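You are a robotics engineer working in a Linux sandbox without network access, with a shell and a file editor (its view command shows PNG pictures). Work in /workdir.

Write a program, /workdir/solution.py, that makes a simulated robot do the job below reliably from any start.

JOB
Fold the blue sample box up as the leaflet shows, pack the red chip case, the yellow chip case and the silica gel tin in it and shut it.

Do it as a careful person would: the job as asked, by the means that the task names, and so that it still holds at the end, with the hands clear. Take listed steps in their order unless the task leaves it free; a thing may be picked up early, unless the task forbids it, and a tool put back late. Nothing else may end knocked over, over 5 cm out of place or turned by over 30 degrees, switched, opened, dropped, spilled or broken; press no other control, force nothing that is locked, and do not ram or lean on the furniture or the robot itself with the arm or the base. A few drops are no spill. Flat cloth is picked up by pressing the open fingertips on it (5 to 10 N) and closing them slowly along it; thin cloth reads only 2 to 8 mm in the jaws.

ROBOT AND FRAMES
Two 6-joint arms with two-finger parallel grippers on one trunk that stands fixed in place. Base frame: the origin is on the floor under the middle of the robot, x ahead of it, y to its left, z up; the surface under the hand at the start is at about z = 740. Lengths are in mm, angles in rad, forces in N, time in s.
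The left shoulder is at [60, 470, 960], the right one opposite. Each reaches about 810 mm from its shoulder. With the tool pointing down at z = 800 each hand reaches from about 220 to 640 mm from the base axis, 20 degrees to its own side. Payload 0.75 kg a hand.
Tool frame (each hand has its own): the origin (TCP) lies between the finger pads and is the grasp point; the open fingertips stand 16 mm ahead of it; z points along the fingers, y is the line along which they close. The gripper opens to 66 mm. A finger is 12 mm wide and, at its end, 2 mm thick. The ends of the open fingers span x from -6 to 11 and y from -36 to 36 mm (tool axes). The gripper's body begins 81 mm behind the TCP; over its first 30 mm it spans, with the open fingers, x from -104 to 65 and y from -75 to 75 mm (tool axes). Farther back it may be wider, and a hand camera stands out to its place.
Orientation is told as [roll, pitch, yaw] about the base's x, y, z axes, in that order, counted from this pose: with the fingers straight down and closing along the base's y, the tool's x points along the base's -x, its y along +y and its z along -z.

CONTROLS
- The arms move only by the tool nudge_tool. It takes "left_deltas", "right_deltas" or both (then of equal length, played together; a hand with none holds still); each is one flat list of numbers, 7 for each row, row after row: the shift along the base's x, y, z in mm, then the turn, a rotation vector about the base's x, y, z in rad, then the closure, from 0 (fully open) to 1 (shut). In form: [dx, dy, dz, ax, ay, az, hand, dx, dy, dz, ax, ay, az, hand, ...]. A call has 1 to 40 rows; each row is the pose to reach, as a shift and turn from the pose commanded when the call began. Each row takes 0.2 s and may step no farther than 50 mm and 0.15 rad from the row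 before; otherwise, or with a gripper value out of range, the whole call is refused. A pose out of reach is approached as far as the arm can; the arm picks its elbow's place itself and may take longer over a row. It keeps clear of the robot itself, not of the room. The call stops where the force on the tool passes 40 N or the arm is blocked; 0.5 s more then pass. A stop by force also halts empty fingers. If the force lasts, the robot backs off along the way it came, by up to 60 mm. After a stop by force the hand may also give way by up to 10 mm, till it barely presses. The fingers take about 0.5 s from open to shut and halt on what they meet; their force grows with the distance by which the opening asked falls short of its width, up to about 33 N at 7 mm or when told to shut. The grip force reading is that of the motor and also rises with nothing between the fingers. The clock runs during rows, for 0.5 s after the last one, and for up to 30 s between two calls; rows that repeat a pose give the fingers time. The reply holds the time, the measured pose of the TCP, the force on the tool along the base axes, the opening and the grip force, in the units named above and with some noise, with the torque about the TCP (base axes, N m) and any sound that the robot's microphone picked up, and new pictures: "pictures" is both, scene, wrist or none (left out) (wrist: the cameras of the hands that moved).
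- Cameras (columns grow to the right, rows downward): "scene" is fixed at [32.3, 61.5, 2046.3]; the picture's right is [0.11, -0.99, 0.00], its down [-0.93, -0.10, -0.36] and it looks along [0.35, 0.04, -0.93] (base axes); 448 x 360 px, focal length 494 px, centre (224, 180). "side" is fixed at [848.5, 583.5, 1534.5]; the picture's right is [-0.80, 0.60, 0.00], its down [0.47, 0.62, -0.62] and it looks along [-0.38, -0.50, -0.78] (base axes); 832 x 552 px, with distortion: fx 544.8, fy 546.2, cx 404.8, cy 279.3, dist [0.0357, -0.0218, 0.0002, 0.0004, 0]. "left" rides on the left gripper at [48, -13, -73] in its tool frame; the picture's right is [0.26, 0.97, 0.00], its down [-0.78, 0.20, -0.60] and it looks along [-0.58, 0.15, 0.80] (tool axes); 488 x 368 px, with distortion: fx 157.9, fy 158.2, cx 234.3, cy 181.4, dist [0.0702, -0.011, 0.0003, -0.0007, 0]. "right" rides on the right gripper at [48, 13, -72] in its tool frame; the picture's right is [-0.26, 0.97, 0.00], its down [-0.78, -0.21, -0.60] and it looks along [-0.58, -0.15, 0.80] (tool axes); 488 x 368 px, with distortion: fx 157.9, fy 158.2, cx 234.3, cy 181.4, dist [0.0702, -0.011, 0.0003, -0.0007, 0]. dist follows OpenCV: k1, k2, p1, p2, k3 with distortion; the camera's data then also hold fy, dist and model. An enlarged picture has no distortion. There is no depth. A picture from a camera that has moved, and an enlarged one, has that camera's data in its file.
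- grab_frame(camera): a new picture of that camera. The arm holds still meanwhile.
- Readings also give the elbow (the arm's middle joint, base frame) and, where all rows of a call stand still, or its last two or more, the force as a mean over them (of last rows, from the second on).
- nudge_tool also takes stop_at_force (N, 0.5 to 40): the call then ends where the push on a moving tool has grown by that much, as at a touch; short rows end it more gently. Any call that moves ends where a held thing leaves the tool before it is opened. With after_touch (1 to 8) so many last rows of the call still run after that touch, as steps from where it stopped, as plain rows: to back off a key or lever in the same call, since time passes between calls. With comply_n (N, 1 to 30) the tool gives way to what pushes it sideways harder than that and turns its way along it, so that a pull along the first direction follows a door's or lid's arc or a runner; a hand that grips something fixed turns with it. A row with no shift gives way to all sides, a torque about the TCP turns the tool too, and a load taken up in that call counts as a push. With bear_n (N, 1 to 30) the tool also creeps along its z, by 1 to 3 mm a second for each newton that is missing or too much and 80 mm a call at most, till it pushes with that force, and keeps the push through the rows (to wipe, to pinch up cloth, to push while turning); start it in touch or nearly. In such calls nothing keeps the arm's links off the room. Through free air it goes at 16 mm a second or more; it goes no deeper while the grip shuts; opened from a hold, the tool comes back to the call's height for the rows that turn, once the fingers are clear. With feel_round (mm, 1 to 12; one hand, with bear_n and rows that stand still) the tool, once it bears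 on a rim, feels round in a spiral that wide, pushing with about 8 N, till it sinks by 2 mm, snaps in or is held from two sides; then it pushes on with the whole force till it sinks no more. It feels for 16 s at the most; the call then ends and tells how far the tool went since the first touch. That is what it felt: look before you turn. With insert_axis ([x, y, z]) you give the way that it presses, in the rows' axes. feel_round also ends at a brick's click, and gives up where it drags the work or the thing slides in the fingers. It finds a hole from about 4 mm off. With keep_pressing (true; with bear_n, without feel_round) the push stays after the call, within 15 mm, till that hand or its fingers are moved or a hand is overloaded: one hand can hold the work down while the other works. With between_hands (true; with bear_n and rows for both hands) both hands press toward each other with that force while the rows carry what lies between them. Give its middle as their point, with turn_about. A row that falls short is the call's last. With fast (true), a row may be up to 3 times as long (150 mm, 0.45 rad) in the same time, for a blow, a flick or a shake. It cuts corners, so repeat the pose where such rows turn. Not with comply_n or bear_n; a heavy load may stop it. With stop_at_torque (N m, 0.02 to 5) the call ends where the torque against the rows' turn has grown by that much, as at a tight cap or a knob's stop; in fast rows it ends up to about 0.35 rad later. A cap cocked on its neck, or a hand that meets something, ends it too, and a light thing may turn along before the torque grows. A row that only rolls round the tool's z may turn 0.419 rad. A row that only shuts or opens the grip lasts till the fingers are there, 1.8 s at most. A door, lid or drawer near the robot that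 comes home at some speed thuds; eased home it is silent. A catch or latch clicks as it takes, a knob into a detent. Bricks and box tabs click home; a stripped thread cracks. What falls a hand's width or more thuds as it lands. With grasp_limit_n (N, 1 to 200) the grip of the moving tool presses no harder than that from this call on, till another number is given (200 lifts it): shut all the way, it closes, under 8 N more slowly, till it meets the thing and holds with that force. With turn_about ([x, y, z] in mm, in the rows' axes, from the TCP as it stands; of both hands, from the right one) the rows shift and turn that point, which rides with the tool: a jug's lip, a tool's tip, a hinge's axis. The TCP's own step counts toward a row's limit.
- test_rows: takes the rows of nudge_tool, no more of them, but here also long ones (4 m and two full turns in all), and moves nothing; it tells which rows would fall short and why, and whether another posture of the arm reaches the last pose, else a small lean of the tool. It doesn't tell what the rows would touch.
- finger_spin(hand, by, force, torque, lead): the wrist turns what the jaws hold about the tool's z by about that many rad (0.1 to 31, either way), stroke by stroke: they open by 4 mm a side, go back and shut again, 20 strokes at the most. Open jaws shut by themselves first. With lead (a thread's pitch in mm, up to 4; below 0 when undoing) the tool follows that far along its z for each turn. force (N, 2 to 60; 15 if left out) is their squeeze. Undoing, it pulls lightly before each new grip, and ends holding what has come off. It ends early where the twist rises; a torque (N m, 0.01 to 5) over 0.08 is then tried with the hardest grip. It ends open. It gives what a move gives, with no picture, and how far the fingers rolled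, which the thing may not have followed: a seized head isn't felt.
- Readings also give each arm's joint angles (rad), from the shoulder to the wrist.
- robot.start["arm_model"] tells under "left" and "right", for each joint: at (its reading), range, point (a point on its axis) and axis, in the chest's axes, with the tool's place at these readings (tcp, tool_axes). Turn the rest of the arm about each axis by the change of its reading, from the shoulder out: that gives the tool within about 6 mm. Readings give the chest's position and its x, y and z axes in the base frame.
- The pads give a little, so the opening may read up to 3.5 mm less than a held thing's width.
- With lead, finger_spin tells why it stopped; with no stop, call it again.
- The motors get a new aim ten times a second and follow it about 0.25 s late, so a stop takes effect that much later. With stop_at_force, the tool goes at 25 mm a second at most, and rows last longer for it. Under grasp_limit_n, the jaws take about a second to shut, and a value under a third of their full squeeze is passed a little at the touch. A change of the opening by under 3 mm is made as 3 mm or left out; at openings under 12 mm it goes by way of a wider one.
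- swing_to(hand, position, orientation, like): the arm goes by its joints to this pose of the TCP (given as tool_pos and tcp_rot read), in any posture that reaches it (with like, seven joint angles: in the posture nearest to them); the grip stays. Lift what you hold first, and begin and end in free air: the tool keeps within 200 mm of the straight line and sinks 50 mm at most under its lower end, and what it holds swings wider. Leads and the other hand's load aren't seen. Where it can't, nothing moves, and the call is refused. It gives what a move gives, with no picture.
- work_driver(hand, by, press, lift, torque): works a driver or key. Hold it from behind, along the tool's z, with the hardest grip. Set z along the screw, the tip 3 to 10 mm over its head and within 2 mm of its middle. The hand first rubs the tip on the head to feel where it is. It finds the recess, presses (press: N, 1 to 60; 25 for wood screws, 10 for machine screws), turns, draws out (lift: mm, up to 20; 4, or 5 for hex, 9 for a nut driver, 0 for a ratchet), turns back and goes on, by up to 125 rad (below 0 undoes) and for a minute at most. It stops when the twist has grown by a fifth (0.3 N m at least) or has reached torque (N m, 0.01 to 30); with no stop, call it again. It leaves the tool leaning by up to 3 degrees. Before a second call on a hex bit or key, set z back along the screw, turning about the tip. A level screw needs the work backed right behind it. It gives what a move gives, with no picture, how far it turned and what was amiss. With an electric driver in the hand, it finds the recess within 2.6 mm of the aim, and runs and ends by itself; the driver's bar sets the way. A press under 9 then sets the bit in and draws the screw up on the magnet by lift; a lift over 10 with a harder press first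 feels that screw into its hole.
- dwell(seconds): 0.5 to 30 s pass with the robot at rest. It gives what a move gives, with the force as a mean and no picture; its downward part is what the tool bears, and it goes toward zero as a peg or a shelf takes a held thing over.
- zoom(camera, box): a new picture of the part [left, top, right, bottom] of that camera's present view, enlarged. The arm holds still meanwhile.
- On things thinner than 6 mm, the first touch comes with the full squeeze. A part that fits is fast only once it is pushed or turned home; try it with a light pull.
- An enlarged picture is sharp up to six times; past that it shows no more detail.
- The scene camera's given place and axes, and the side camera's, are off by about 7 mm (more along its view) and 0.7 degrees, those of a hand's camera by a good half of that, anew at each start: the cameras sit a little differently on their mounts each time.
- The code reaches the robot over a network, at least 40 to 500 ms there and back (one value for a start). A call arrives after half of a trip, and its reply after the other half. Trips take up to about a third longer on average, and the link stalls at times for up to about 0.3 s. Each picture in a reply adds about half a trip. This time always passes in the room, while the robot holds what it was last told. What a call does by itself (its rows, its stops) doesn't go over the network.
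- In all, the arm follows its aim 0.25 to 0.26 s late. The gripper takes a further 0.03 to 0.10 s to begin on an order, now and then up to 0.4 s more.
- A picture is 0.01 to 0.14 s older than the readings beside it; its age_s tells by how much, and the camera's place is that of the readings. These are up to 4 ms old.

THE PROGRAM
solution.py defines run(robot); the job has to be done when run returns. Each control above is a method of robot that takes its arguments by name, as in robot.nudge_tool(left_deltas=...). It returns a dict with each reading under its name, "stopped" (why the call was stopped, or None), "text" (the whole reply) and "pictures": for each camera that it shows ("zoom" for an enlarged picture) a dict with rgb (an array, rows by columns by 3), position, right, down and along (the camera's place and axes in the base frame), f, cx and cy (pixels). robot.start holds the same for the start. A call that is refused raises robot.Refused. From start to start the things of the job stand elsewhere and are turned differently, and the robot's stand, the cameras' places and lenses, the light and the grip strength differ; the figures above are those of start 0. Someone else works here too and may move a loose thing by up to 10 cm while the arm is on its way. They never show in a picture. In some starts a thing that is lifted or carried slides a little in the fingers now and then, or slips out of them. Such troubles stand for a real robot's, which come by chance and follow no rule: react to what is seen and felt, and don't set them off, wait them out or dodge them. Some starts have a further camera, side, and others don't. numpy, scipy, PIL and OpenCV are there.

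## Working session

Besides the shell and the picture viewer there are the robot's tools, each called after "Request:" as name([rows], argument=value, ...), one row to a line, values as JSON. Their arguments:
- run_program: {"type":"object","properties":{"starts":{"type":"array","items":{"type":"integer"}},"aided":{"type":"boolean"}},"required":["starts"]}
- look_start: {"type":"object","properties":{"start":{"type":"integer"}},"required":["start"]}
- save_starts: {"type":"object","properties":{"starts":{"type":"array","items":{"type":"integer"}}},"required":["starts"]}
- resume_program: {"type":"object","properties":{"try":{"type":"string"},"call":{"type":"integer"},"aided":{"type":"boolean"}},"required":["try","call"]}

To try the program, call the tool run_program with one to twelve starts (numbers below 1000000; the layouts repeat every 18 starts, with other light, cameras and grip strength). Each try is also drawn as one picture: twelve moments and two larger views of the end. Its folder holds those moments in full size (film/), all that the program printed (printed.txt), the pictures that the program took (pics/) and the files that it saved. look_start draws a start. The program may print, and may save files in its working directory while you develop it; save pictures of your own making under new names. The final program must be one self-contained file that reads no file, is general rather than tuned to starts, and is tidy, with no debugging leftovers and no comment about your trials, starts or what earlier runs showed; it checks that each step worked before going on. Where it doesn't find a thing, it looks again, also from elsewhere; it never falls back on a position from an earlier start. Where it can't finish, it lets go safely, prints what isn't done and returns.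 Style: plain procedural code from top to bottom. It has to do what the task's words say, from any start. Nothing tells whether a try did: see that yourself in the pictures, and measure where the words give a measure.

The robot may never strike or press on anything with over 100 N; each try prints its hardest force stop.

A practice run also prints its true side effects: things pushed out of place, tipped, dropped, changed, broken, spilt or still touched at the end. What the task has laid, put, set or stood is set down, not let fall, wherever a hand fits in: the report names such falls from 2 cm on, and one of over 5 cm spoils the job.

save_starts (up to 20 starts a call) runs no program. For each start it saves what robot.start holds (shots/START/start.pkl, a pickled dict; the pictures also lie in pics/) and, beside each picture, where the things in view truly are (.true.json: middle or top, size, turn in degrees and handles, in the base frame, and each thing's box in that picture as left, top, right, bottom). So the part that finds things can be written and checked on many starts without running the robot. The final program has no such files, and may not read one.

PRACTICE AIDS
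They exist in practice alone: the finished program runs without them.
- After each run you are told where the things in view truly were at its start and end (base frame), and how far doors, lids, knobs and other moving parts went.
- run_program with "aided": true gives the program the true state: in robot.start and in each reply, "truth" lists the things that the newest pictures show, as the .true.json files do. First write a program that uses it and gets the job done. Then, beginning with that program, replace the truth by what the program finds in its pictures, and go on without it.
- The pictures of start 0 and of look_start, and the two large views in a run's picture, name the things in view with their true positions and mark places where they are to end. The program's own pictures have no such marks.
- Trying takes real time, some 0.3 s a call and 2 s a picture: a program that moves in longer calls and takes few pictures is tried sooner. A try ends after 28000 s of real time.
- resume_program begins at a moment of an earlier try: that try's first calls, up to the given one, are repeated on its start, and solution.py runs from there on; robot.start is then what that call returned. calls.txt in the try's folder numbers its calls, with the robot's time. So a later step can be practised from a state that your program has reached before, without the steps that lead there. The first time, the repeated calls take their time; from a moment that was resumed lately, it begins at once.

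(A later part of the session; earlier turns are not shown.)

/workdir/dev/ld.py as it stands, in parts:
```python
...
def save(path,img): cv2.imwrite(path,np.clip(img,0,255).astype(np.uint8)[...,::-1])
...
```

```bash
cd /workdir; md5sum solution.py runs/07[89]_*/solution.py | cut -c1-8 | sort | uniq -c; for s in 83 75 30 42 27 23 28 31 40 51; do echo -n "$s:$(ls -d runs/*_start$s | wc -l) "; done; echo; python3 - <<'E'
from PIL import Image, ImageDraw
import glob
fs=sorted(glob.glob('runs/07[89]_*/film.png'))
o=Image.new('RGB',(5*250,2*200))
for i,f in enumerate(fs):
    t=Image.open(f).convert('RGB').crop((995,400,1245,600)); ImageDraw.Draw(t).text((3,3),f.split('/')[1][4:],fill='red'); o.paste(t,(i%5*250,i//5*200))
o.save('dev/ends.png')
E
```

```text
     11 fccd802c
83:1 75:1 30:1 42:1 27:1 23:1 28:1 31:1 40:1 51:1 
```

View /workdir/dev/ends.png

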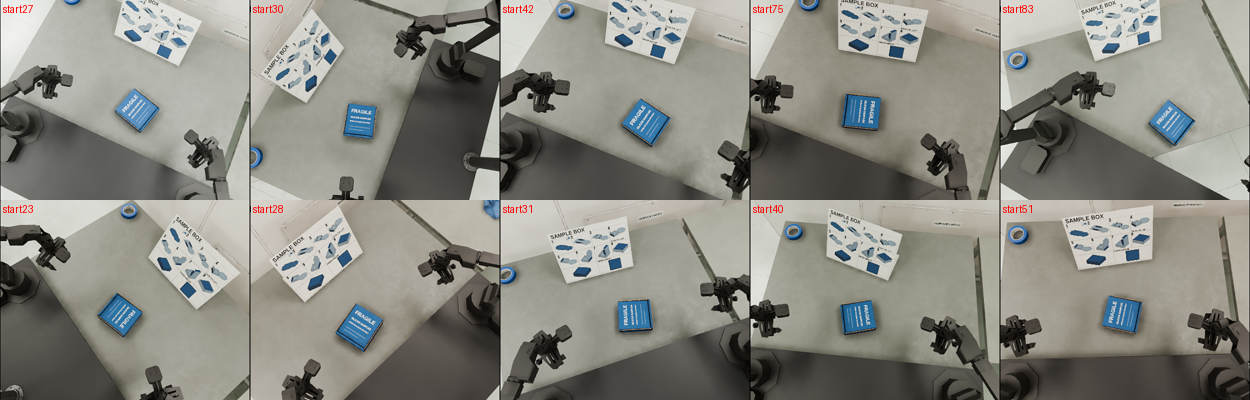

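Request:
run_program(starts=[36,37,38,43,62,32,34,35])

```text
start 36: the program ran to its end; ended at 1001 s after 240 calls; force stops 0; side effects: none; picture: runs/080_start36/film.png
truly, at the start (base frame, mm): blue sample box middle [434.0, 20.0, 741.0], turned -3.0 degrees; red chip case middle [616.0, -200.0, 749.0], turned -67.0 degrees; blue sample box inside top [434.0, 22.0, 743.0], turned -3.0 degrees; yellow chip case middle [430.0, -234.0, 749.0], turned 151.0 degrees; silica gel tin middle [633.0, 446.0, 748.0], turned -105.0 degrees; blue sample box left front ear middle [322.0, -88.0, 741.0], turned to -0.0 degrees (shut 90.0, open 0.0); blue sample box wall top middle [428.0, -121.0, 741.0], turned to -0.0 degrees (shut 90.0, open 0.0); blue sample box inner wall middle [426.0, -149.0, 741.0], turned to -0.0 degrees (shut 90.0, open 0.0); blue sample box front wall middle [429.0, -92.0, 741.0], turned to -0.0 degrees (shut 90.0, open 0.0); blue sample box left side middle [327.0, 25.0, 741.0], turned to -0.0 degrees (shut 90.0, open 0.0); blue sample box left back ear middle [332.0, 136.0, 741.0], turned to 0.0 degrees (shut 90.0, open 0.0); blue sample box right front ear middle [536.0, -97.0, 741.0], turned to -0.0 degrees (shut 90.0, open 0.0); blue sample box left lid wing middle [347.0, 247.0, 741.0], turned to 0.0 degrees (shut 90.0, open 0.0); blue sample box back wall middle [439.0, 132.0, 741.0], turned to -0.0 degrees (shut 90.0, open 0.0); blue sample box lid middle [443.0, 239.0, 741.0], turned to 0.0 degrees (shut 90.0, open 0.0); blue sample box right side middle [541.0, 15.0, 741.0], turned to -0.0 degrees (shut 90.0, open 0.0)
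truly, at the end (base frame, mm): blue sample box middle [392.0, -26.0, 741.0], turned -15.0 degrees; red chip case middle [351.0, -31.0, 752.0], turned 75.0 degrees; blue sample box inside top [393.0, -24.0, 743.0], turned -15.0 degrees; yellow chip case middle [411.0, -47.0, 752.0], turned -105.0 degrees; silica gel tin middle [402.0, 21.0, 751.0], turned -44.0 degrees; blue sample box wall top middle [371.0, -106.0, 793.0], turned to 80.7 degrees (shut 90.0, open 0.0); blue sample box front wall middle [370.0, -109.0, 767.0], turned to 89.5 degrees (shut 90.0, open 0.0); blue sample box left front ear middle [320.0, -93.0, 767.0], turned to 89.6 degrees (shut 90.0, open 0.0); blue sample box inner wall middle [372.0, -103.0, 768.0], turned to 98.4 degrees (shut 90.0, open 0.0); blue sample box right front ear middle [422.0, -120.0, 767.0], turned to 89.6 degrees (shut 90.0, open 0.0); blue sample box lid flap middle [373.0, -98.0, 765.0], turned to 85.2 degrees (shut 90.0, open 0.0); blue sample box left back ear middle [362.0, 69.0, 767.0], turned to 89.5 degrees (shut 90.0, open 0.0); blue sample box back wall middle [415.0, 59.0, 767.0], turned to 87.7 degrees (shut 90.0, open 0.0); blue sample box lid middle [394.0, -19.0, 789.0], turned to 94.6 degrees (shut 90.0, open 0.0); blue sample box left side middle [313.0, -5.0, 767.0], turned to 89.7 degrees (shut 90.0, open 0.0); blue sample box left lid wing middle [319.0, -1.0, 769.0], turned to 89.9 degrees (shut 90.0, open 0.0)
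truly, parts that move: blue sample box left front ear turns from 90 (shut) to 0 (open) degrees: -0 at the start, -26.5 to 156.9 on the way, 89.6 at the end; blue sample box wall top turns from 90 (shut) to 0 (open) degrees: -0 at the start, -0 to 97.4 on the way, 80.7 at the end; blue sample box inner wall turns from 90 (shut) to 0 (open) degrees: -0 at the start, -0 to 107.2 on the way, 98.4 at the end; blue sample box front wall turns from 90 (shut) to 0 (open) degrees: -0 at the start, -0 to 99.9 on the way, 89.5 at the end; blue sample box left side turns from 90 (shut) to 0 (open) degrees: -0 at the start, -9.9 to 145.8 on the way, 89.7 at the end; blue sample box left back ear turns from 90 (shut) to 0 (open) degrees: 0 at the start, -26.4 to 154.8 on the way, 89.5 at the end; blue sample box right front ear turns from 90 (shut) to 0 (open) degrees: -0 at the start, -24.1 to 158.5 on the way, 89.6 at the end; blue sample box left lid wing turns from 90 (shut) to 0 (open) degrees: 0 at the start, 0 to 171.3 on the way, 89.9 at the end
Trying to roll the front wall over: the inner wall has caught on the ears.
The box is folded, packed and shut.

start 37: the program ran to its end; ended at 972 s after 234 calls; force stops 0; side effects: none; picture: runs/080_start37/film.png
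truly, at the start (base frame, mm): blue sample box middle [479.0, 60.0, 741.0], turned 1.0 degrees; red chip case middle [469.0, -342.0, 749.0], turned -5.0 degrees; blue sample box inside top [479.0, 62.0, 743.0], turned 1.0 degrees; yellow chip case middle [521.0, -248.0, 749.0], turned -117.0 degrees; silica gel tin middle [309.0, 342.0, 748.0], turned 10.0 degrees; blue sample box left front ear middle [373.0, -54.0, 741.0], turned to -0.0 degrees (shut 90.0, open 0.0); blue sample box inner wall middle [481.0, -109.0, 741.0], turned to -0.0 degrees (shut 90.0, open 0.0); blue sample box wall top middle [481.0, -81.0, 741.0], turned to -0.0 degrees (shut 90.0, open 0.0); blue sample box left back ear middle [370.0, 170.0, 741.0], turned to 0.0 degrees (shut 90.0, open 0.0); blue sample box front wall middle [480.0, -52.0, 741.0], turned to -0.0 degrees (shut 90.0, open 0.0); blue sample box left side middle [372.0, 59.0, 741.0], turned to -0.0 degrees (shut 90.0, open 0.0); blue sample box left lid wing middle [379.0, 281.0, 741.0], turned to 0.0 degrees (shut 90.0, open 0.0); blue sample box back wall middle [477.0, 172.0, 741.0], turned to -0.0 degrees (shut 90.0, open 0.0); blue sample box lid middle [476.0, 279.0, 741.0], turned to 0.0 degrees (shut 90.0, open 0.0); blue sample box right front ear middle [587.0, -51.0, 741.0], turned to -0.0 degrees (shut 90.0, open 0.0); blue sample box right back ear middle [584.0, 173.0, 741.0], turned to 0.0 degrees (shut 90.0, open 0.0)
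truly, at the end (base frame, mm): blue sample box middle [393.0, -20.0, 741.0], turned -14.0 degrees; red chip case middle [351.0, -26.0, 752.0], turned 168.0 degrees; blue sample box inside top [394.0, -18.0, 743.0], turned -14.0 degrees; yellow chip case middle [411.0, -39.0, 752.0], turned -13.0 degrees; silica gel tin middle [404.0, 29.0, 751.0], turned 144.0 degrees; blue sample box wall top middle [373.0, -101.0, 793.0], turned to 80.6 degrees (shut 90.0, open 0.0); blue sample box front wall middle [373.0, -104.0, 767.0], turned to 89.5 degrees (shut 90.0, open 0.0); blue sample box left front ear middle [323.0, -89.0, 767.0], turned to 89.6 degrees (shut 90.0, open 0.0); blue sample box inner wall middle [374.0, -98.0, 768.0], turned to 98.5 degrees (shut 90.0, open 0.0); blue sample box lid flap middle [375.0, -93.0, 765.0], turned to 85.3 degrees (shut 90.0, open 0.0); blue sample box right front ear middle [424.0, -114.0, 767.0], turned to 89.6 degrees (shut 90.0, open 0.0); blue sample box left back ear middle [361.0, 74.0, 767.0], turned to 89.5 degrees (shut 90.0, open 0.0); blue sample box back wall middle [414.0, 65.0, 767.0], turned to 87.7 degrees (shut 90.0, open 0.0); blue sample box lid middle [395.0, -13.0, 789.0], turned to 94.5 degrees (shut 90.0, open 0.0); blue sample box left side middle [314.0, -1.0, 767.0], turned to 89.7 degrees (shut 90.0, open 0.0); blue sample box left lid wing middle [320.0, 2.0, 769.0], turned to 91.9 degrees (shut 90.0, open 0.0)
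truly, parts that move: blue sample box left front ear turns from 90 (shut) to 0 (open) degrees: -0 at the start, -43 to 161.8 on the way, 89.6 at the end; blue sample box inner wall turns from 90 (shut) to 0 (open) degrees: -0 at the start, -0 to 109.6 on the way, 98.5 at the end; blue sample box wall top turns from 90 (shut) to 0 (open) degrees: -0 at the start, -0 to 97.1 on the way, 80.6 at the end; blue sample box left back ear turns from 90 (shut) to 0 (open) degrees: 0 at the start, -42.9 to 155.4 on the way, 89.5 at the end; blue sample box front wall turns from 90 (shut) to 0 (open) degrees: -0 at the start, -0 to 91 on the way, 89.5 at the end; blue sample box left side turns from 90 (shut) to 0 (open) degrees: -0 at the start, -10.2 to 150.5 on the way, 89.7 at the end; blue sample box left lid wing turns from 90 (shut) to 0 (open) degrees: 0 at the start, 0 to 172 on the way, 91.9 at the end; blue sample box back wall turns from 90 (shut) to 0 (open) degrees: -0 at the start, -2.2 to 90.5 on the way, 87.7 at the end
The box is folded, packed and shut.

start 38: the program ran to its end; ended at 885 s after 211 calls; force stops 0; side effects: none; picture: runs/080_start38/film.png
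truly, at the start (base frame, mm): blue sample box middle [447.0, 43.0, 741.0], turned 2.0 degrees; red chip case middle [586.0, -388.0, 749.0], turned 122.0 degrees; blue sample box inside top [447.0, 45.0, 743.0], turned 2.0 degrees; yellow chip case middle [647.0, -203.0, 749.0], turned 125.0 degrees; silica gel tin middle [593.0, 419.0, 748.0], turned -93.0 degrees; blue sample box left back ear middle [337.0, 152.0, 741.0], turned to 0.0 degrees (shut 90.0, open 0.0); blue sample box back wall middle [444.0, 156.0, 741.0], turned to -0.0 degrees (shut 90.0, open 0.0); blue sample box left lid wing middle [343.0, 263.0, 741.0], turned to 0.0 degrees (shut 90.0, open 0.0); blue sample box lid middle [440.0, 263.0, 741.0], turned to 0.0 degrees (shut 90.0, open 0.0); blue sample box left side middle [340.0, 40.0, 741.0], turned to -0.0 degrees (shut 90.0, open 0.0); blue sample box right back ear middle [550.0, 158.0, 741.0], turned to 0.0 degrees (shut 90.0, open 0.0); blue sample box right lid wing middle [537.0, 269.0, 741.0], turned to 0.0 degrees (shut 90.0, open 0.0); blue sample box lid flap middle [437.0, 365.0, 741.0], turned to 0.0 degrees (shut 90.0, open 0.0); blue sample box left front ear middle [343.0, -72.0, 741.0], turned to -0.0 degrees (shut 90.0, open 0.0); blue sample box right side middle [554.0, 47.0, 741.0], turned to -0.0 degrees (shut 90.0, open 0.0); blue sample box front wall middle [450.0, -69.0, 741.0], turned to -0.0 degrees (shut 90.0, open 0.0)
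truly, at the end (base frame, mm): blue sample box middle [382.0, -28.0, 741.0], turned -15.0 degrees; red chip case middle [424.0, -52.0, 752.0], turned -104.0 degrees; blue sample box inside top [383.0, -26.0, 743.0], turned -15.0 degrees; yellow chip case middle [342.0, -30.0, 752.0], turned -104.0 degrees; silica gel tin middle [395.0, 21.0, 751.0], turned -17.0 degrees; blue sample box wall top middle [361.0, -109.0, 793.0], turned to 80.2 degrees (shut 90.0, open 0.0); blue sample box front wall middle [360.0, -112.0, 767.0], turned to 89.5 degrees (shut 90.0, open 0.0); blue sample box left front ear middle [310.0, -95.0, 767.0], turned to 89.6 degrees (shut 90.0, open 0.0); blue sample box inner wall middle [362.0, -105.0, 768.0], turned to 98.9 degrees (shut 90.0, open 0.0); blue sample box right front ear middle [412.0, -122.0, 767.0], turned to 89.6 degrees (shut 90.0, open 0.0); blue sample box lid flap middle [363.0, -101.0, 765.0], turned to 85.1 degrees (shut 90.0, open 0.0); blue sample box left back ear middle [352.0, 66.0, 767.0], turned to 89.5 degrees (shut 90.0, open 0.0); blue sample box back wall middle [405.0, 57.0, 767.0], turned to 87.7 degrees (shut 90.0, open 0.0); blue sample box lid middle [384.0, -21.0, 789.0], turned to 94.6 degrees (shut 90.0, open 0.0); blue sample box left side middle [303.0, -7.0, 767.0], turned to 89.7 degrees (shut 90.0, open 0.0); blue sample box left lid wing middle [309.0, -4.0, 769.0], turned to 90.3 degrees (shut 90.0, open 0.0)
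truly, parts that move: blue sample box left back ear turns from 90 (shut) to 0 (open) degrees: 0 at the start, -27.9 to 160.4 on the way, 89.5 at the end; blue sample box back wall turns from 90 (shut) to 0 (open) degrees: -0 at the start, -2.1 to 90.5 on the way, 87.7 at the end; blue sample box left lid wing turns from 90 (shut) to 0 (open) degrees: 0 at the start, 0 to 172 on the way, 90.3 at the end; blue sample box lid turns from 90 (shut) to 0 (open) degrees: 0 at the start, -1.3 to 94.7 on the way, 94.6 at the end; blue sample box left side turns from 90 (shut) to 0 (open) degrees: -0 at the start, -9.6 to 146.6 on the way, 89.7 at the end; blue sample box right back ear turns from 90 (shut) to 0 (open) degrees: 0 at the start, -25.9 to 154.9 on the way, 89.6 at the end; blue sample box right lid wing turns from 90 (shut) to 0 (open) degrees: 0 at the start, 0 to 172 on the way, 91.4 at the end; blue sample box lid flap turns from 90 (shut) to 0 (open) degrees: 0 at the start, 0 to 135.8 on the way, 85.1 at the end
The box is folded, packed and shut.

start 43: the program ran to its end; ended at 897 s after 219 calls; force stops 0; side effects: none; picture: runs/080_start43/film.png
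truly, at the start (base frame, mm): blue sample box middle [415.0, -55.0, 741.0], turned 22.0 degrees; red chip case middle [303.0, -304.0, 749.0], turned -44.0 degrees; blue sample box inside top [415.0, -53.0, 743.0], turned 22.0 degrees; yellow chip case middle [710.0, -318.0, 749.0], turned 164.0 degrees; silica gel tin middle [553.0, 306.0, 748.0], turned 36.0 degrees; blue sample box inner wall middle [478.0, -212.0, 741.0], turned to -0.0 degrees (shut 90.0, open 0.0); blue sample box wall top middle [468.0, -186.0, 741.0], turned to -0.0 degrees (shut 90.0, open 0.0); blue sample box left front ear middle [358.0, -199.0, 741.0], turned to -0.0 degrees (shut 90.0, open 0.0); blue sample box front wall middle [457.0, -159.0, 741.0], turned to -0.0 degrees (shut 90.0, open 0.0); blue sample box left back ear middle [275.0, 9.0, 741.0], turned to 0.0 degrees (shut 90.0, open 0.0); blue sample box left lid wing middle [243.0, 116.0, 741.0], turned to 0.0 degrees (shut 90.0, open 0.0); blue sample box back wall middle [374.0, 50.0, 741.0], turned to -0.0 degrees (shut 90.0, open 0.0); blue sample box lid middle [334.0, 149.0, 741.0], turned to 0.0 degrees (shut 90.0, open 0.0); blue sample box right front ear middle [556.0, -120.0, 741.0], turned to -0.0 degrees (shut 90.0, open 0.0); blue sample box left side middle [316.0, -94.0, 741.0], turned to -0.0 degrees (shut 90.0, open 0.0); blue sample box lid flap middle [296.0, 244.0, 741.0], turned to 0.0 degrees (shut 90.0, open 0.0)
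truly, at the end (base frame, mm): blue sample box middle [383.0, -24.0, 741.0], turned -14.0 degrees; red chip case middle [345.0, -29.0, 752.0], turned 77.0 degrees; blue sample box inside top [383.0, -23.0, 743.0], turned -14.0 degrees; yellow chip case middle [395.0, -41.0, 752.0], turned -13.0 degrees; silica gel tin middle [392.0, 23.0, 751.0], turned 119.0 degrees; blue sample box wall top middle [362.0, -105.0, 793.0], turned to 80.2 degrees (shut 90.0, open 0.0); blue sample box front wall middle [362.0, -108.0, 767.0], turned to 89.5 degrees (shut 90.0, open 0.0); blue sample box left front ear middle [312.0, -92.0, 767.0], turned to 89.6 degrees (shut 90.0, open 0.0); blue sample box inner wall middle [363.0, -101.0, 768.0], turned to 98.9 degrees (shut 90.0, open 0.0); blue sample box right front ear middle [413.0, -118.0, 767.0], turned to 89.6 degrees (shut 90.0, open 0.0); blue sample box lid flap middle [364.0, -97.0, 765.0], turned to 85.1 degrees (shut 90.0, open 0.0); blue sample box left back ear middle [352.0, 70.0, 767.0], turned to 89.5 degrees (shut 90.0, open 0.0); blue sample box back wall middle [405.0, 61.0, 767.0], turned to 87.7 degrees (shut 90.0, open 0.0); blue sample box lid middle [385.0, -17.0, 789.0], turned to 94.6 degrees (shut 90.0, open 0.0); blue sample box left side middle [304.0, -4.0, 767.0], turned to 89.7 degrees (shut 90.0, open 0.0); blue sample box left lid wing middle [309.0, -1.0, 769.0], turned to 88.5 degrees (shut 90.0, open 0.0)
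truly, parts that move: blue sample box inner wall turns from 90 (shut) to 0 (open) degrees: -0 at the start, -0 to 106.9 on the way, 98.9 at the end; blue sample box wall top turns from 90 (shut) to 0 (open) degrees: -0 at the start, -0 to 97.3 on the way, 80.2 at the end; blue sample box left front ear turns from 90 (shut) to 0 (open) degrees: -0 at the start, -23 to 159.6 on the way, 89.6 at the end; blue sample box front wall turns from 90 (shut) to 0 (open) degrees: -0 at the start, -0 to 91.7 on the way, 89.5 at the end; blue sample box left back ear turns from 90 (shut) to 0 (open) degrees: 0 at the start, -23 to 156.5 on the way, 89.5 at the end; blue sample box left lid wing turns from 90 (shut) to 0 (open) degrees: 0 at the start, 0 to 167.1 on the way, 88.5 at the end; blue sample box back wall turns from 90 (shut) to 0 (open) degrees: -0 at the start, -2.1 to 90.5 on the way, 87.7 at the end; blue sample box lid turns from 90 (shut) to 0 (open) degrees: 0 at the start, -2 to 94.7 on the way, 94.6 at the end
The box is folded, packed and shut.

start 62: the program ran to its end; ended at 903 s after 217 calls; force stops 0; side effects: none; picture: runs/080_start62/film.png
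truly, at the start (base frame, mm): blue sample box middle [388.0, 50.0, 741.0], turned -169.0 degrees; red chip case middle [358.0, -365.0, 749.0], turned -45.0 degrees; blue sample box inside top [388.0, 48.0, 743.0], turned -169.0 degrees; yellow chip case middle [642.0, -387.0, 749.0], turned -27.0 degrees; silica gel tin middle [479.0, 288.0, 748.0], turned 52.0 degrees; blue sample box right lid wing middle [335.0, -187.0, 741.0], turned to 0.0 degrees (shut 90.0, open 0.0); blue sample box lid middle [429.0, -165.0, 741.0], turned to 0.0 degrees (shut 90.0, open 0.0); blue sample box lid flap middle [448.0, -266.0, 741.0], turned to 0.0 degrees (shut 90.0, open 0.0); blue sample box right front ear middle [262.0, 141.0, 741.0], turned to -0.0 degrees (shut 90.0, open 0.0); blue sample box right side middle [283.0, 30.0, 741.0], turned to -0.0 degrees (shut 90.0, open 0.0); blue sample box right back ear middle [304.0, -80.0, 741.0], turned to 0.0 degrees (shut 90.0, open 0.0); blue sample box front wall middle [367.0, 160.0, 741.0], turned to -0.0 degrees (shut 90.0, open 0.0); blue sample box back wall middle [409.0, -60.0, 741.0], turned to -0.0 degrees (shut 90.0, open 0.0); blue sample box wall top middle [362.0, 189.0, 741.0], turned to -0.0 degrees (shut 90.0, open 0.0); blue sample box left lid wing middle [525.0, -150.0, 741.0], turned to 0.0 degrees (shut 90.0, open 0.0); blue sample box inner wall middle [356.0, 217.0, 741.0], turned to -0.0 degrees (shut 90.0, open 0.0)
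truly, at the end (base frame, mm): blue sample box middle [384.0, 29.0, 741.0], turned -165.0 degrees; blue sample box inside top [384.0, 27.0, 743.0], turned -165.0 degrees; yellow chip case middle [350.0, 34.0, 752.0], turned 15.0 degrees; silica gel tin middle [399.0, -18.0, 751.0], turned 7.0 degrees; blue sample box wall top middle [363.0, 109.0, 793.0], turned to 80.3 degrees (shut 90.0, open 0.0); blue sample box front wall middle [362.0, 113.0, 767.0], turned to 89.5 degrees (shut 90.0, open 0.0); blue sample box right front ear middle [312.0, 96.0, 767.0], turned to 89.6 degrees (shut 90.0, open 0.0); blue sample box inner wall middle [364.0, 106.0, 768.0], turned to 98.8 degrees (shut 90.0, open 0.0); blue sample box left front ear middle [413.0, 122.0, 767.0], turned to 89.6 degrees (shut 90.0, open 0.0); blue sample box lid flap middle [365.0, 101.0, 765.0], turned to 85.2 degrees (shut 90.0, open 0.0); blue sample box right back ear middle [354.0, -66.0, 767.0], turned to 89.5 degrees (shut 90.0, open 0.0); blue sample box back wall middle [406.0, -56.0, 767.0], turned to 87.7 degrees (shut 90.0, open 0.0); blue sample box lid middle [386.0, 22.0, 789.0], turned to 94.6 degrees (shut 90.0, open 0.0); blue sample box right side middle [305.0, 8.0, 767.0], turned to 89.7 degrees (shut 90.0, open 0.0); blue sample box right lid wing middle [311.0, 5.0, 769.0], turned to 91.9 degrees (shut 90.0, open 0.0); blue sample box left side middle [463.0, 49.0, 767.0], turned to 89.7 degrees (shut 90.0, open 0.0)
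truly, parts that move: blue sample box right lid wing turns from 90 (shut) to 0 (open) degrees: 0 at the start, 0 to 172 on the way, 91.9 at the end; blue sample box lid turns from 90 (shut) to 0 (open) degrees: 0 at the start, -1.3 to 94.6 on the way, 94.6 at the end; blue sample box lid flap turns from 90 (shut) to 0 (open) degrees: 0 at the start, 0 to 136.3 on the way, 85.2 at the end; blue sample box right front ear turns from 90 (shut) to 0 (open) degrees: -0 at the start, -31.5 to 159.1 on the way, 89.6 at the end; blue sample box right side turns from 90 (shut) to 0 (open) degrees: -0 at the start, -8.1 to 147.8 on the way, 89.7 at the end; blue sample box right back ear turns from 90 (shut) to 0 (open) degrees: 0 at the start, -31.4 to 157.8 on the way, 89.5 at the end; blue sample box front wall turns from 90 (shut) to 0 (open) degrees: -0 at the start, -0 to 91.1 on the way, 89.5 at the end; blue sample box back wall turns from 90 (shut) to 0 (open) degrees: -0 at the start, -2.2 to 90.5 on the way, 87.7 at the end
The box is folded, packed and shut.

start 32: the program ran to its end; ended at 992 s after 235 calls; force stops 0; side effects: none; picture: runs/080_start32/film.png
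truly, at the start (base frame, mm): blue sample box middle [394.0, -8.0, 741.0], turned 30.0 degrees; red chip case middle [309.0, -246.0, 749.0], turned -54.0 degrees; blue sample box inside top [393.0, -7.0, 743.0], turned 30.0 degrees; yellow chip case middle [436.0, -257.0, 749.0], turned -82.0 degrees; silica gel tin middle [438.0, 343.0, 748.0], turned -6.0 degrees; blue sample box back wall middle [337.0, 89.0, 741.0], turned to -0.0 degrees (shut 90.0, open 0.0); blue sample box lid middle [283.0, 181.0, 741.0], turned to 0.0 degrees (shut 90.0, open 0.0); blue sample box right back ear middle [430.0, 142.0, 741.0], turned to 0.0 degrees (shut 90.0, open 0.0); blue sample box right lid wing middle [365.0, 233.0, 741.0], turned to 0.0 degrees (shut 90.0, open 0.0); blue sample box left lid wing middle [198.0, 135.0, 741.0], turned to 0.0 degrees (shut 90.0, open 0.0); blue sample box left back ear middle [245.0, 34.0, 741.0], turned to 0.0 degrees (shut 90.0, open 0.0); blue sample box lid flap middle [231.0, 269.0, 741.0], turned to 0.0 degrees (shut 90.0, open 0.0); blue sample box left front ear middle [359.0, -159.0, 741.0], turned to -0.0 degrees (shut 90.0, open 0.0); blue sample box right side middle [487.0, 46.0, 741.0], turned to -0.0 degrees (shut 90.0, open 0.0); blue sample box left side middle [302.0, -62.0, 741.0], turned to -0.0 degrees (shut 90.0, open 0.0); blue sample box front wall middle [451.0, -105.0, 741.0], turned to -0.0 degrees (shut 90.0, open 0.0)
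truly, at the end (base frame, mm): blue sample box middle [392.0, -32.0, 741.0], turned -15.0 degrees; red chip case middle [352.0, -37.0, 752.0], turned 75.0 degrees; blue sample box inside top [392.0, -31.0, 743.0], turned -15.0 degrees; yellow chip case middle [421.0, -53.0, 752.0], turned 75.0 degrees; silica gel tin middle [403.0, 15.0, 751.0], turned 107.0 degrees; blue sample box wall top middle [371.0, -113.0, 793.0], turned to 80.4 degrees (shut 90.0, open 0.0); blue sample box front wall middle [370.0, -116.0, 767.0], turned to 89.5 degrees (shut 90.0, open 0.0); blue sample box left front ear middle [320.0, -100.0, 767.0], turned to 89.6 degrees (shut 90.0, open 0.0); blue sample box inner wall middle [372.0, -110.0, 768.0], turned to 98.7 degrees (shut 90.0, open 0.0); blue sample box right front ear middle [422.0, -126.0, 767.0], turned to 89.6 degrees (shut 90.0, open 0.0); blue sample box lid flap middle [373.0, -105.0, 765.0], turned to 85.1 degrees (shut 90.0, open 0.0); blue sample box left back ear middle [362.0, 62.0, 767.0], turned to 89.5 degrees (shut 90.0, open 0.0); blue sample box back wall middle [414.0, 52.0, 767.0], turned to 87.7 degrees (shut 90.0, open 0.0); blue sample box lid middle [394.0, -26.0, 789.0], turned to 94.6 degrees (shut 90.0, open 0.0); blue sample box left side middle [313.0, -12.0, 767.0], turned to 89.7 degrees (shut 90.0, open 0.0); blue sample box left lid wing middle [319.0, -9.0, 769.0], turned to 92.6 degrees (shut 90.0, open 0.0)
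truly, parts that move: blue sample box back wall turns from 90 (shut) to 0 (open) degrees: -0 at the start, -2.2 to 90.6 on the way, 87.7 at the end; blue sample box lid turns from 90 (shut) to 0 (open) degrees: 0 at the start, -1.3 to 94.7 on the way, 94.6 at the end; blue sample box right back ear turns from 90 (shut) to 0 (open) degrees: 0 at the start, -28.5 to 161 on the way, 89.5 at the end; blue sample box right lid wing turns from 90 (shut) to 0 (open) degrees: 0 at the start, 0 to 172 on the way, 92.3 at the end; blue sample box left lid wing turns from 90 (shut) to 0 (open) degrees: 0 at the start, 0 to 172 on the way, 92.6 at the end; blue sample box left back ear turns from 90 (shut) to 0 (open) degrees: 0 at the start, -41.6 to 160.2 on the way, 89.5 at the end; blue sample box lid flap turns from 90 (shut) to 0 (open) degrees: 0 at the start, 0 to 138.1 on the way, 85.1 at the end; blue sample box left front ear turns from 90 (shut) to 0 (open) degrees: -0 at the start, -41.7 to 155.9 on the way, 89.6 at the end
The box is folded, packed and shut.

start 34: the program ran to its end; ended at 997 s after 225 calls; force stops 0; side effects: none; picture: runs/080_start34/film.png
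truly, at the start (base frame, mm): blue sample box middle [449.0, 100.0, 741.0], turned 160.0 degrees; red chip case middle [498.0, -258.0, 749.0], turned 76.0 degrees; blue sample box inside top [449.0, 98.0, 743.0], turned 160.0 degrees; yellow chip case middle [527.0, -453.0, 749.0], turned 101.0 degrees; silica gel tin middle [511.0, 377.0, 748.0], turned -115.0 degrees; blue sample box right side middle [349.0, 137.0, 741.0], turned to -0.0 degrees (shut 90.0, open 0.0); blue sample box right front ear middle [388.0, 243.0, 741.0], turned to -0.0 degrees (shut 90.0, open 0.0); blue sample box front wall middle [488.0, 205.0, 741.0], turned to -0.0 degrees (shut 90.0, open 0.0); blue sample box right back ear middle [310.0, 32.0, 741.0], turned to 0.0 degrees (shut 90.0, open 0.0); blue sample box lid middle [374.0, -106.0, 741.0], turned to 0.0 degrees (shut 90.0, open 0.0); blue sample box right lid wing middle [282.0, -75.0, 741.0], turned to 0.0 degrees (shut 90.0, open 0.0); blue sample box wall top middle [498.0, 232.0, 741.0], turned to -0.0 degrees (shut 90.0, open 0.0); blue sample box back wall middle [411.0, -5.0, 741.0], turned to -0.0 degrees (shut 90.0, open 0.0); blue sample box lid flap middle [338.0, -202.0, 741.0], turned to 0.0 degrees (shut 90.0, open 0.0); blue sample box inner wall middle [508.0, 259.0, 741.0], turned to -0.0 degrees (shut 90.0, open 0.0); blue sample box left side middle [550.0, 63.0, 741.0], turned to -0.0 degrees (shut 90.0, open 0.0)
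truly, at the end (base frame, mm): blue sample box middle [387.0, 34.0, 741.0], turned -164.0 degrees; red chip case middle [420.0, 57.0, 752.0], turned 107.0 degrees; blue sample box inside top [388.0, 32.0, 743.0], turned -164.0 degrees; yellow chip case middle [354.0, 39.0, 752.0], turned 106.0 degrees; silica gel tin middle [401.0, -14.0, 751.0], turned -174.0 degrees; blue sample box wall top middle [364.0, 114.0, 793.0], turned to 80.8 degrees (shut 90.0, open 0.0); blue sample box front wall middle [363.0, 117.0, 767.0], turned to 89.5 degrees (shut 90.0, open 0.0); blue sample box right front ear middle [314.0, 99.0, 767.0], turned to 89.6 degrees (shut 90.0, open 0.0); blue sample box inner wall middle [365.0, 110.0, 768.0], turned to 98.3 degrees (shut 90.0, open 0.0); blue sample box left front ear middle [415.0, 128.0, 767.0], turned to 89.6 degrees (shut 90.0, open 0.0); blue sample box lid flap middle [367.0, 106.0, 766.0], turned to 85.5 degrees (shut 90.0, open 0.0); blue sample box right back ear middle [359.0, -61.0, 767.0], turned to 89.5 degrees (shut 90.0, open 0.0); blue sample box back wall middle [411.0, -51.0, 767.0], turned to 87.7 degrees (shut 90.0, open 0.0); blue sample box lid middle [389.0, 27.0, 790.0], turned to 94.3 degrees (shut 90.0, open 0.0); blue sample box right side middle [309.0, 11.0, 767.0], turned to 89.7 degrees (shut 90.0, open 0.0); blue sample box right lid wing middle [315.0, 9.0, 770.0], turned to 93.3 degrees (shut 90.0, open 0.0)
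truly, parts that move: blue sample box right side turns from 90 (shut) to 0 (open) degrees: -0 at the start, -9.4 to 155.2 on the way, 89.7 at the end; blue sample box right front ear turns from 90 (shut) to 0 (open) degrees: -0 at the start, -59.7 to 156.5 on the way, 89.6 at the end; blue sample box front wall turns from 90 (shut) to 0 (open) degrees: -0 at the start, -0 to 91.2 on the way, 89.5 at the end; blue sample box right back ear turns from 90 (shut) to 0 (open) degrees: 0 at the start, -59.6 to 162.3 on the way, 89.5 at the end; blue sample box lid turns from 90 (shut) to 0 (open) degrees: 0 at the start, -1.3 to 94.8 on the way, 94.3 at the end; blue sample box right lid wing turns from 90 (shut) to 0 (open) degrees: 0 at the start, 0 to 172 on the way, 93.3 at the end; blue sample box wall top turns from 90 (shut) to 0 (open) degrees: -0 at the start, -0 to 98.5 on the way, 80.8 at the end; blue sample box back wall turns from 90 (shut) to 0 (open) degrees: -0 at the start, -2.1 to 90.6 on the way, 87.7 at the end
The box is folded, packed and shut.

start 35: the program ran to its end; ended at 960 s after 217 calls; force stops 0; side effects: none; picture: runs/080_start35/film.png
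truly, at the start (base frame, mm): blue sample box middle [448.0, -100.0, 741.0], turned -2.0 degrees; red chip case middle [689.0, -300.0, 749.0], turned -165.0 degrees; blue sample box inside top [448.0, -98.0, 743.0], turned -2.0 degrees; yellow chip case middle [364.0, -383.0, 749.0], turned 89.0 degrees; silica gel tin middle [320.0, 252.0, 748.0], turned 31.0 degrees; blue sample box left lid wing middle [359.0, 126.0, 741.0], turned to 0.0 degrees (shut 90.0, open 0.0); blue sample box left back ear middle [345.0, 16.0, 741.0], turned to 0.0 degrees (shut 90.0, open 0.0); blue sample box left front ear middle [336.0, -208.0, 741.0], turned to -0.0 degrees (shut 90.0, open 0.0); blue sample box inner wall middle [441.0, -269.0, 741.0], turned to -0.0 degrees (shut 90.0, open 0.0); blue sample box wall top middle [442.0, -241.0, 741.0], turned to -0.0 degrees (shut 90.0, open 0.0); blue sample box lid middle [456.0, 119.0, 741.0], turned to 0.0 degrees (shut 90.0, open 0.0); blue sample box front wall middle [443.0, -212.0, 741.0], turned to -0.0 degrees (shut 90.0, open 0.0); blue sample box back wall middle [452.0, 12.0, 741.0], turned to -0.0 degrees (shut 90.0, open 0.0); blue sample box lid flap middle [460.0, 222.0, 741.0], turned to 0.0 degrees (shut 90.0, open 0.0); blue sample box left side middle [340.0, -96.0, 741.0], turned to -0.0 degrees (shut 90.0, open 0.0); blue sample box right lid wing middle [553.0, 119.0, 741.0], turned to 0.0 degrees (shut 90.0, open 0.0)
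truly, at the end (base frame, mm): blue sample box middle [390.0, -18.0, 741.0], turned -14.0 degrees; red chip case middle [346.0, -23.0, 752.0], turned -14.0 degrees; blue sample box inside top [391.0, -16.0, 743.0], turned -14.0 degrees; yellow chip case middle [407.0, -36.0, 752.0], turned -103.0 degrees; silica gel tin middle [403.0, 28.0, 751.0], turned 173.0 degrees; blue sample box wall top middle [370.0, -99.0, 793.0], turned to 80.3 degrees (shut 90.0, open 0.0); blue sample box front wall middle [369.0, -102.0, 767.0], turned to 89.5 degrees (shut 90.0, open 0.0); blue sample box left front ear middle [319.0, -86.0, 767.0], turned to 89.6 degrees (shut 90.0, open 0.0); blue sample box inner wall middle [371.0, -95.0, 768.0], turned to 98.7 degrees (shut 90.0, open 0.0); blue sample box right front ear middle [421.0, -112.0, 767.0], turned to 89.6 degrees (shut 90.0, open 0.0); blue sample box lid flap middle [372.0, -91.0, 765.0], turned to 85.3 degrees (shut 90.0, open 0.0); blue sample box left back ear middle [360.0, 76.0, 767.0], turned to 89.5 degrees (shut 90.0, open 0.0); blue sample box back wall middle [412.0, 67.0, 767.0], turned to 87.7 degrees (shut 90.0, open 0.0); blue sample box lid middle [392.0, -11.0, 789.0], turned to 94.5 degrees (shut 90.0, open 0.0); blue sample box left side middle [311.0, 2.0, 767.0], turned to 90.0 degrees (shut 90.0, open 0.0); blue sample box left lid wing middle [318.0, 5.0, 770.0], turned to 92.8 degrees (shut 90.0, open 0.0)
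truly, parts that move: blue sample box left lid wing turns from 90 (shut) to 0 (open) degrees: 0 at the start, 0 to 171.7 on the way, 92.8 at the end; blue sample box left back ear turns from 90 (shut) to 0 (open) degrees: 0 at the start, -36.6 to 159.2 on the way, 89.5 at the end; blue sample box left front ear turns from 90 (shut) to 0 (open) degrees: -0 at the start, -36.7 to 158.1 on the way, 89.6 at the end; blue sample box inner wall turns from 90 (shut) to 0 (open) degrees: -0 at the start, -0 to 107 on the way, 98.7 at the end; blue sample box wall top turns from 90 (shut) to 0 (open) degrees: -0 at the start, -0 to 96.7 on the way, 80.3 at the end; blue sample box lid turns from 90 (shut) to 0 (open) degrees: 0 at the start, -1.3 to 94.7 on the way, 94.5 at the end; blue sample box front wall turns from 90 (shut) to 0 (open) degrees: -0 at the start, -0 to 90.5 on the way, 89.5 at the end; blue sample box back wall turns from 90 (shut) to 0 (open) degrees: -0 at the start, -2.1 to 90.5 on the way, 87.7 at the end
The box is folded, packed and shut.
```

```bash
cd /workdir; md5sum solution.py | cut -c1-8; cat runs/07[89]_*/printed.txt runs/080_*/printed.txt | cut -c1-95 | sed 's/row [0-9]* ([a-z]* hand)//' | sort | uniq -c; grep -l Trying runs/07[89]_*/printed.txt runs/080_*/printed.txt | wc -l; ls runs/080_start62/film; python3 - <<'E'
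from PIL import Image, ImageDraw
import glob
fs=sorted(glob.glob('runs/080_*/film.png'))
o=Image.new('RGB',(1000,400+400))
for i,f in enumerate(fs):
    t=Image.open(f).convert('RGB').crop((995,400,1245,600)); ImageDraw.Draw(t).text((3,3),f.split('/')[1][4:],fill='red'); o.paste(t,(i%4*250,i//4*200))
im=Image.open('runs/080_start62/film.png').convert('RGB')
o.paste(im.crop((675,400,925,600)).resize((500,400),Image.LANCZOS),(0,400)); o.paste(im.crop((995,400,1245,600)).resize((500,400),Image.LANCZOS),(500,400))
o.save('dev/ends2.png')
E
```

```text
fccd802c
     18 The box is folded, packed and shut.
      1 Trying to crease the sides: stopped in : the held thing left the tool; the c
      1 Trying to crease the sides: stopped in : the held thing left the tool; the co
      1 Trying to crease the sides: stopped in : the held thing left the tool; the com
      1 Trying to lay the yellow chip case aside: the yellow chip case is not between the pads.
      1 Trying to pack the red chip case: the red chip case is not between the pads.
      1 Trying to pack the silica gel tin: the silica gel tin is not between the pads.
      1 Trying to pack the yellow chip case: the yellow chip case is not between the pads.
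      2 Trying to roll the front wall over: the inner wall does not go in.
      1 Trying to roll the front wall over: the inner wall has caught on the ears.
8
00_0s.png
01_17s.png
02_77s.png
03_110s.png
04_147s.png
05_194s.png
06_275s.png
07_355s.png
08_441s.png
09_552s.png
10_766s.png
11_903s.png
```

View /workdir/dev/ends2.png

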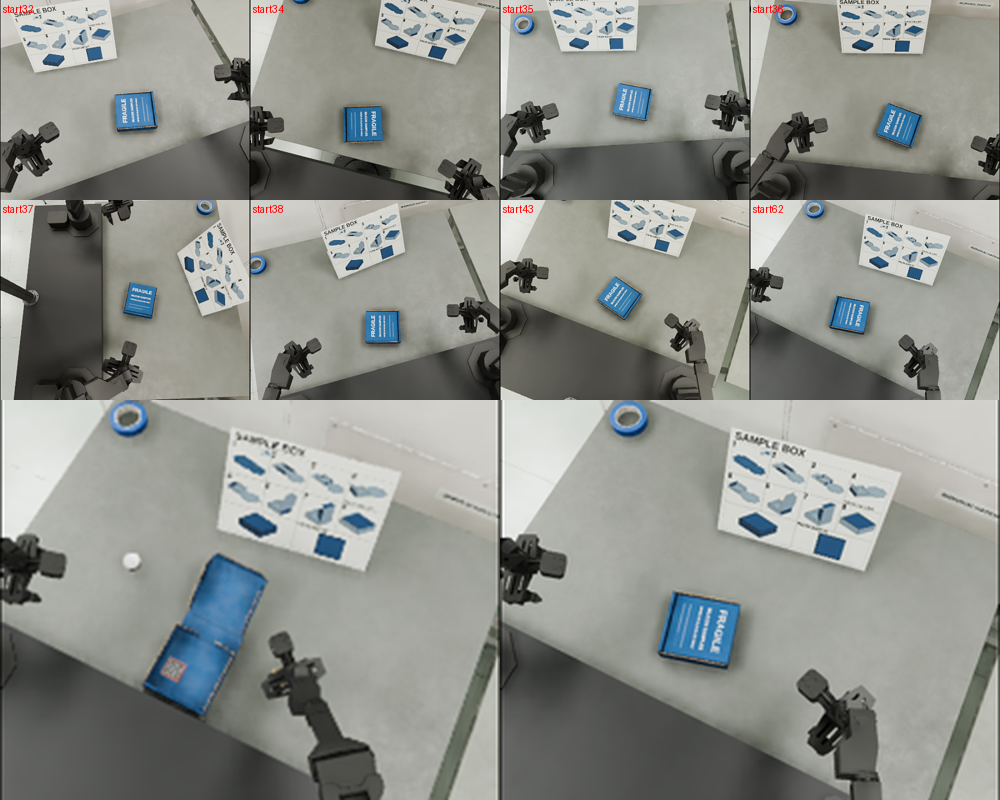

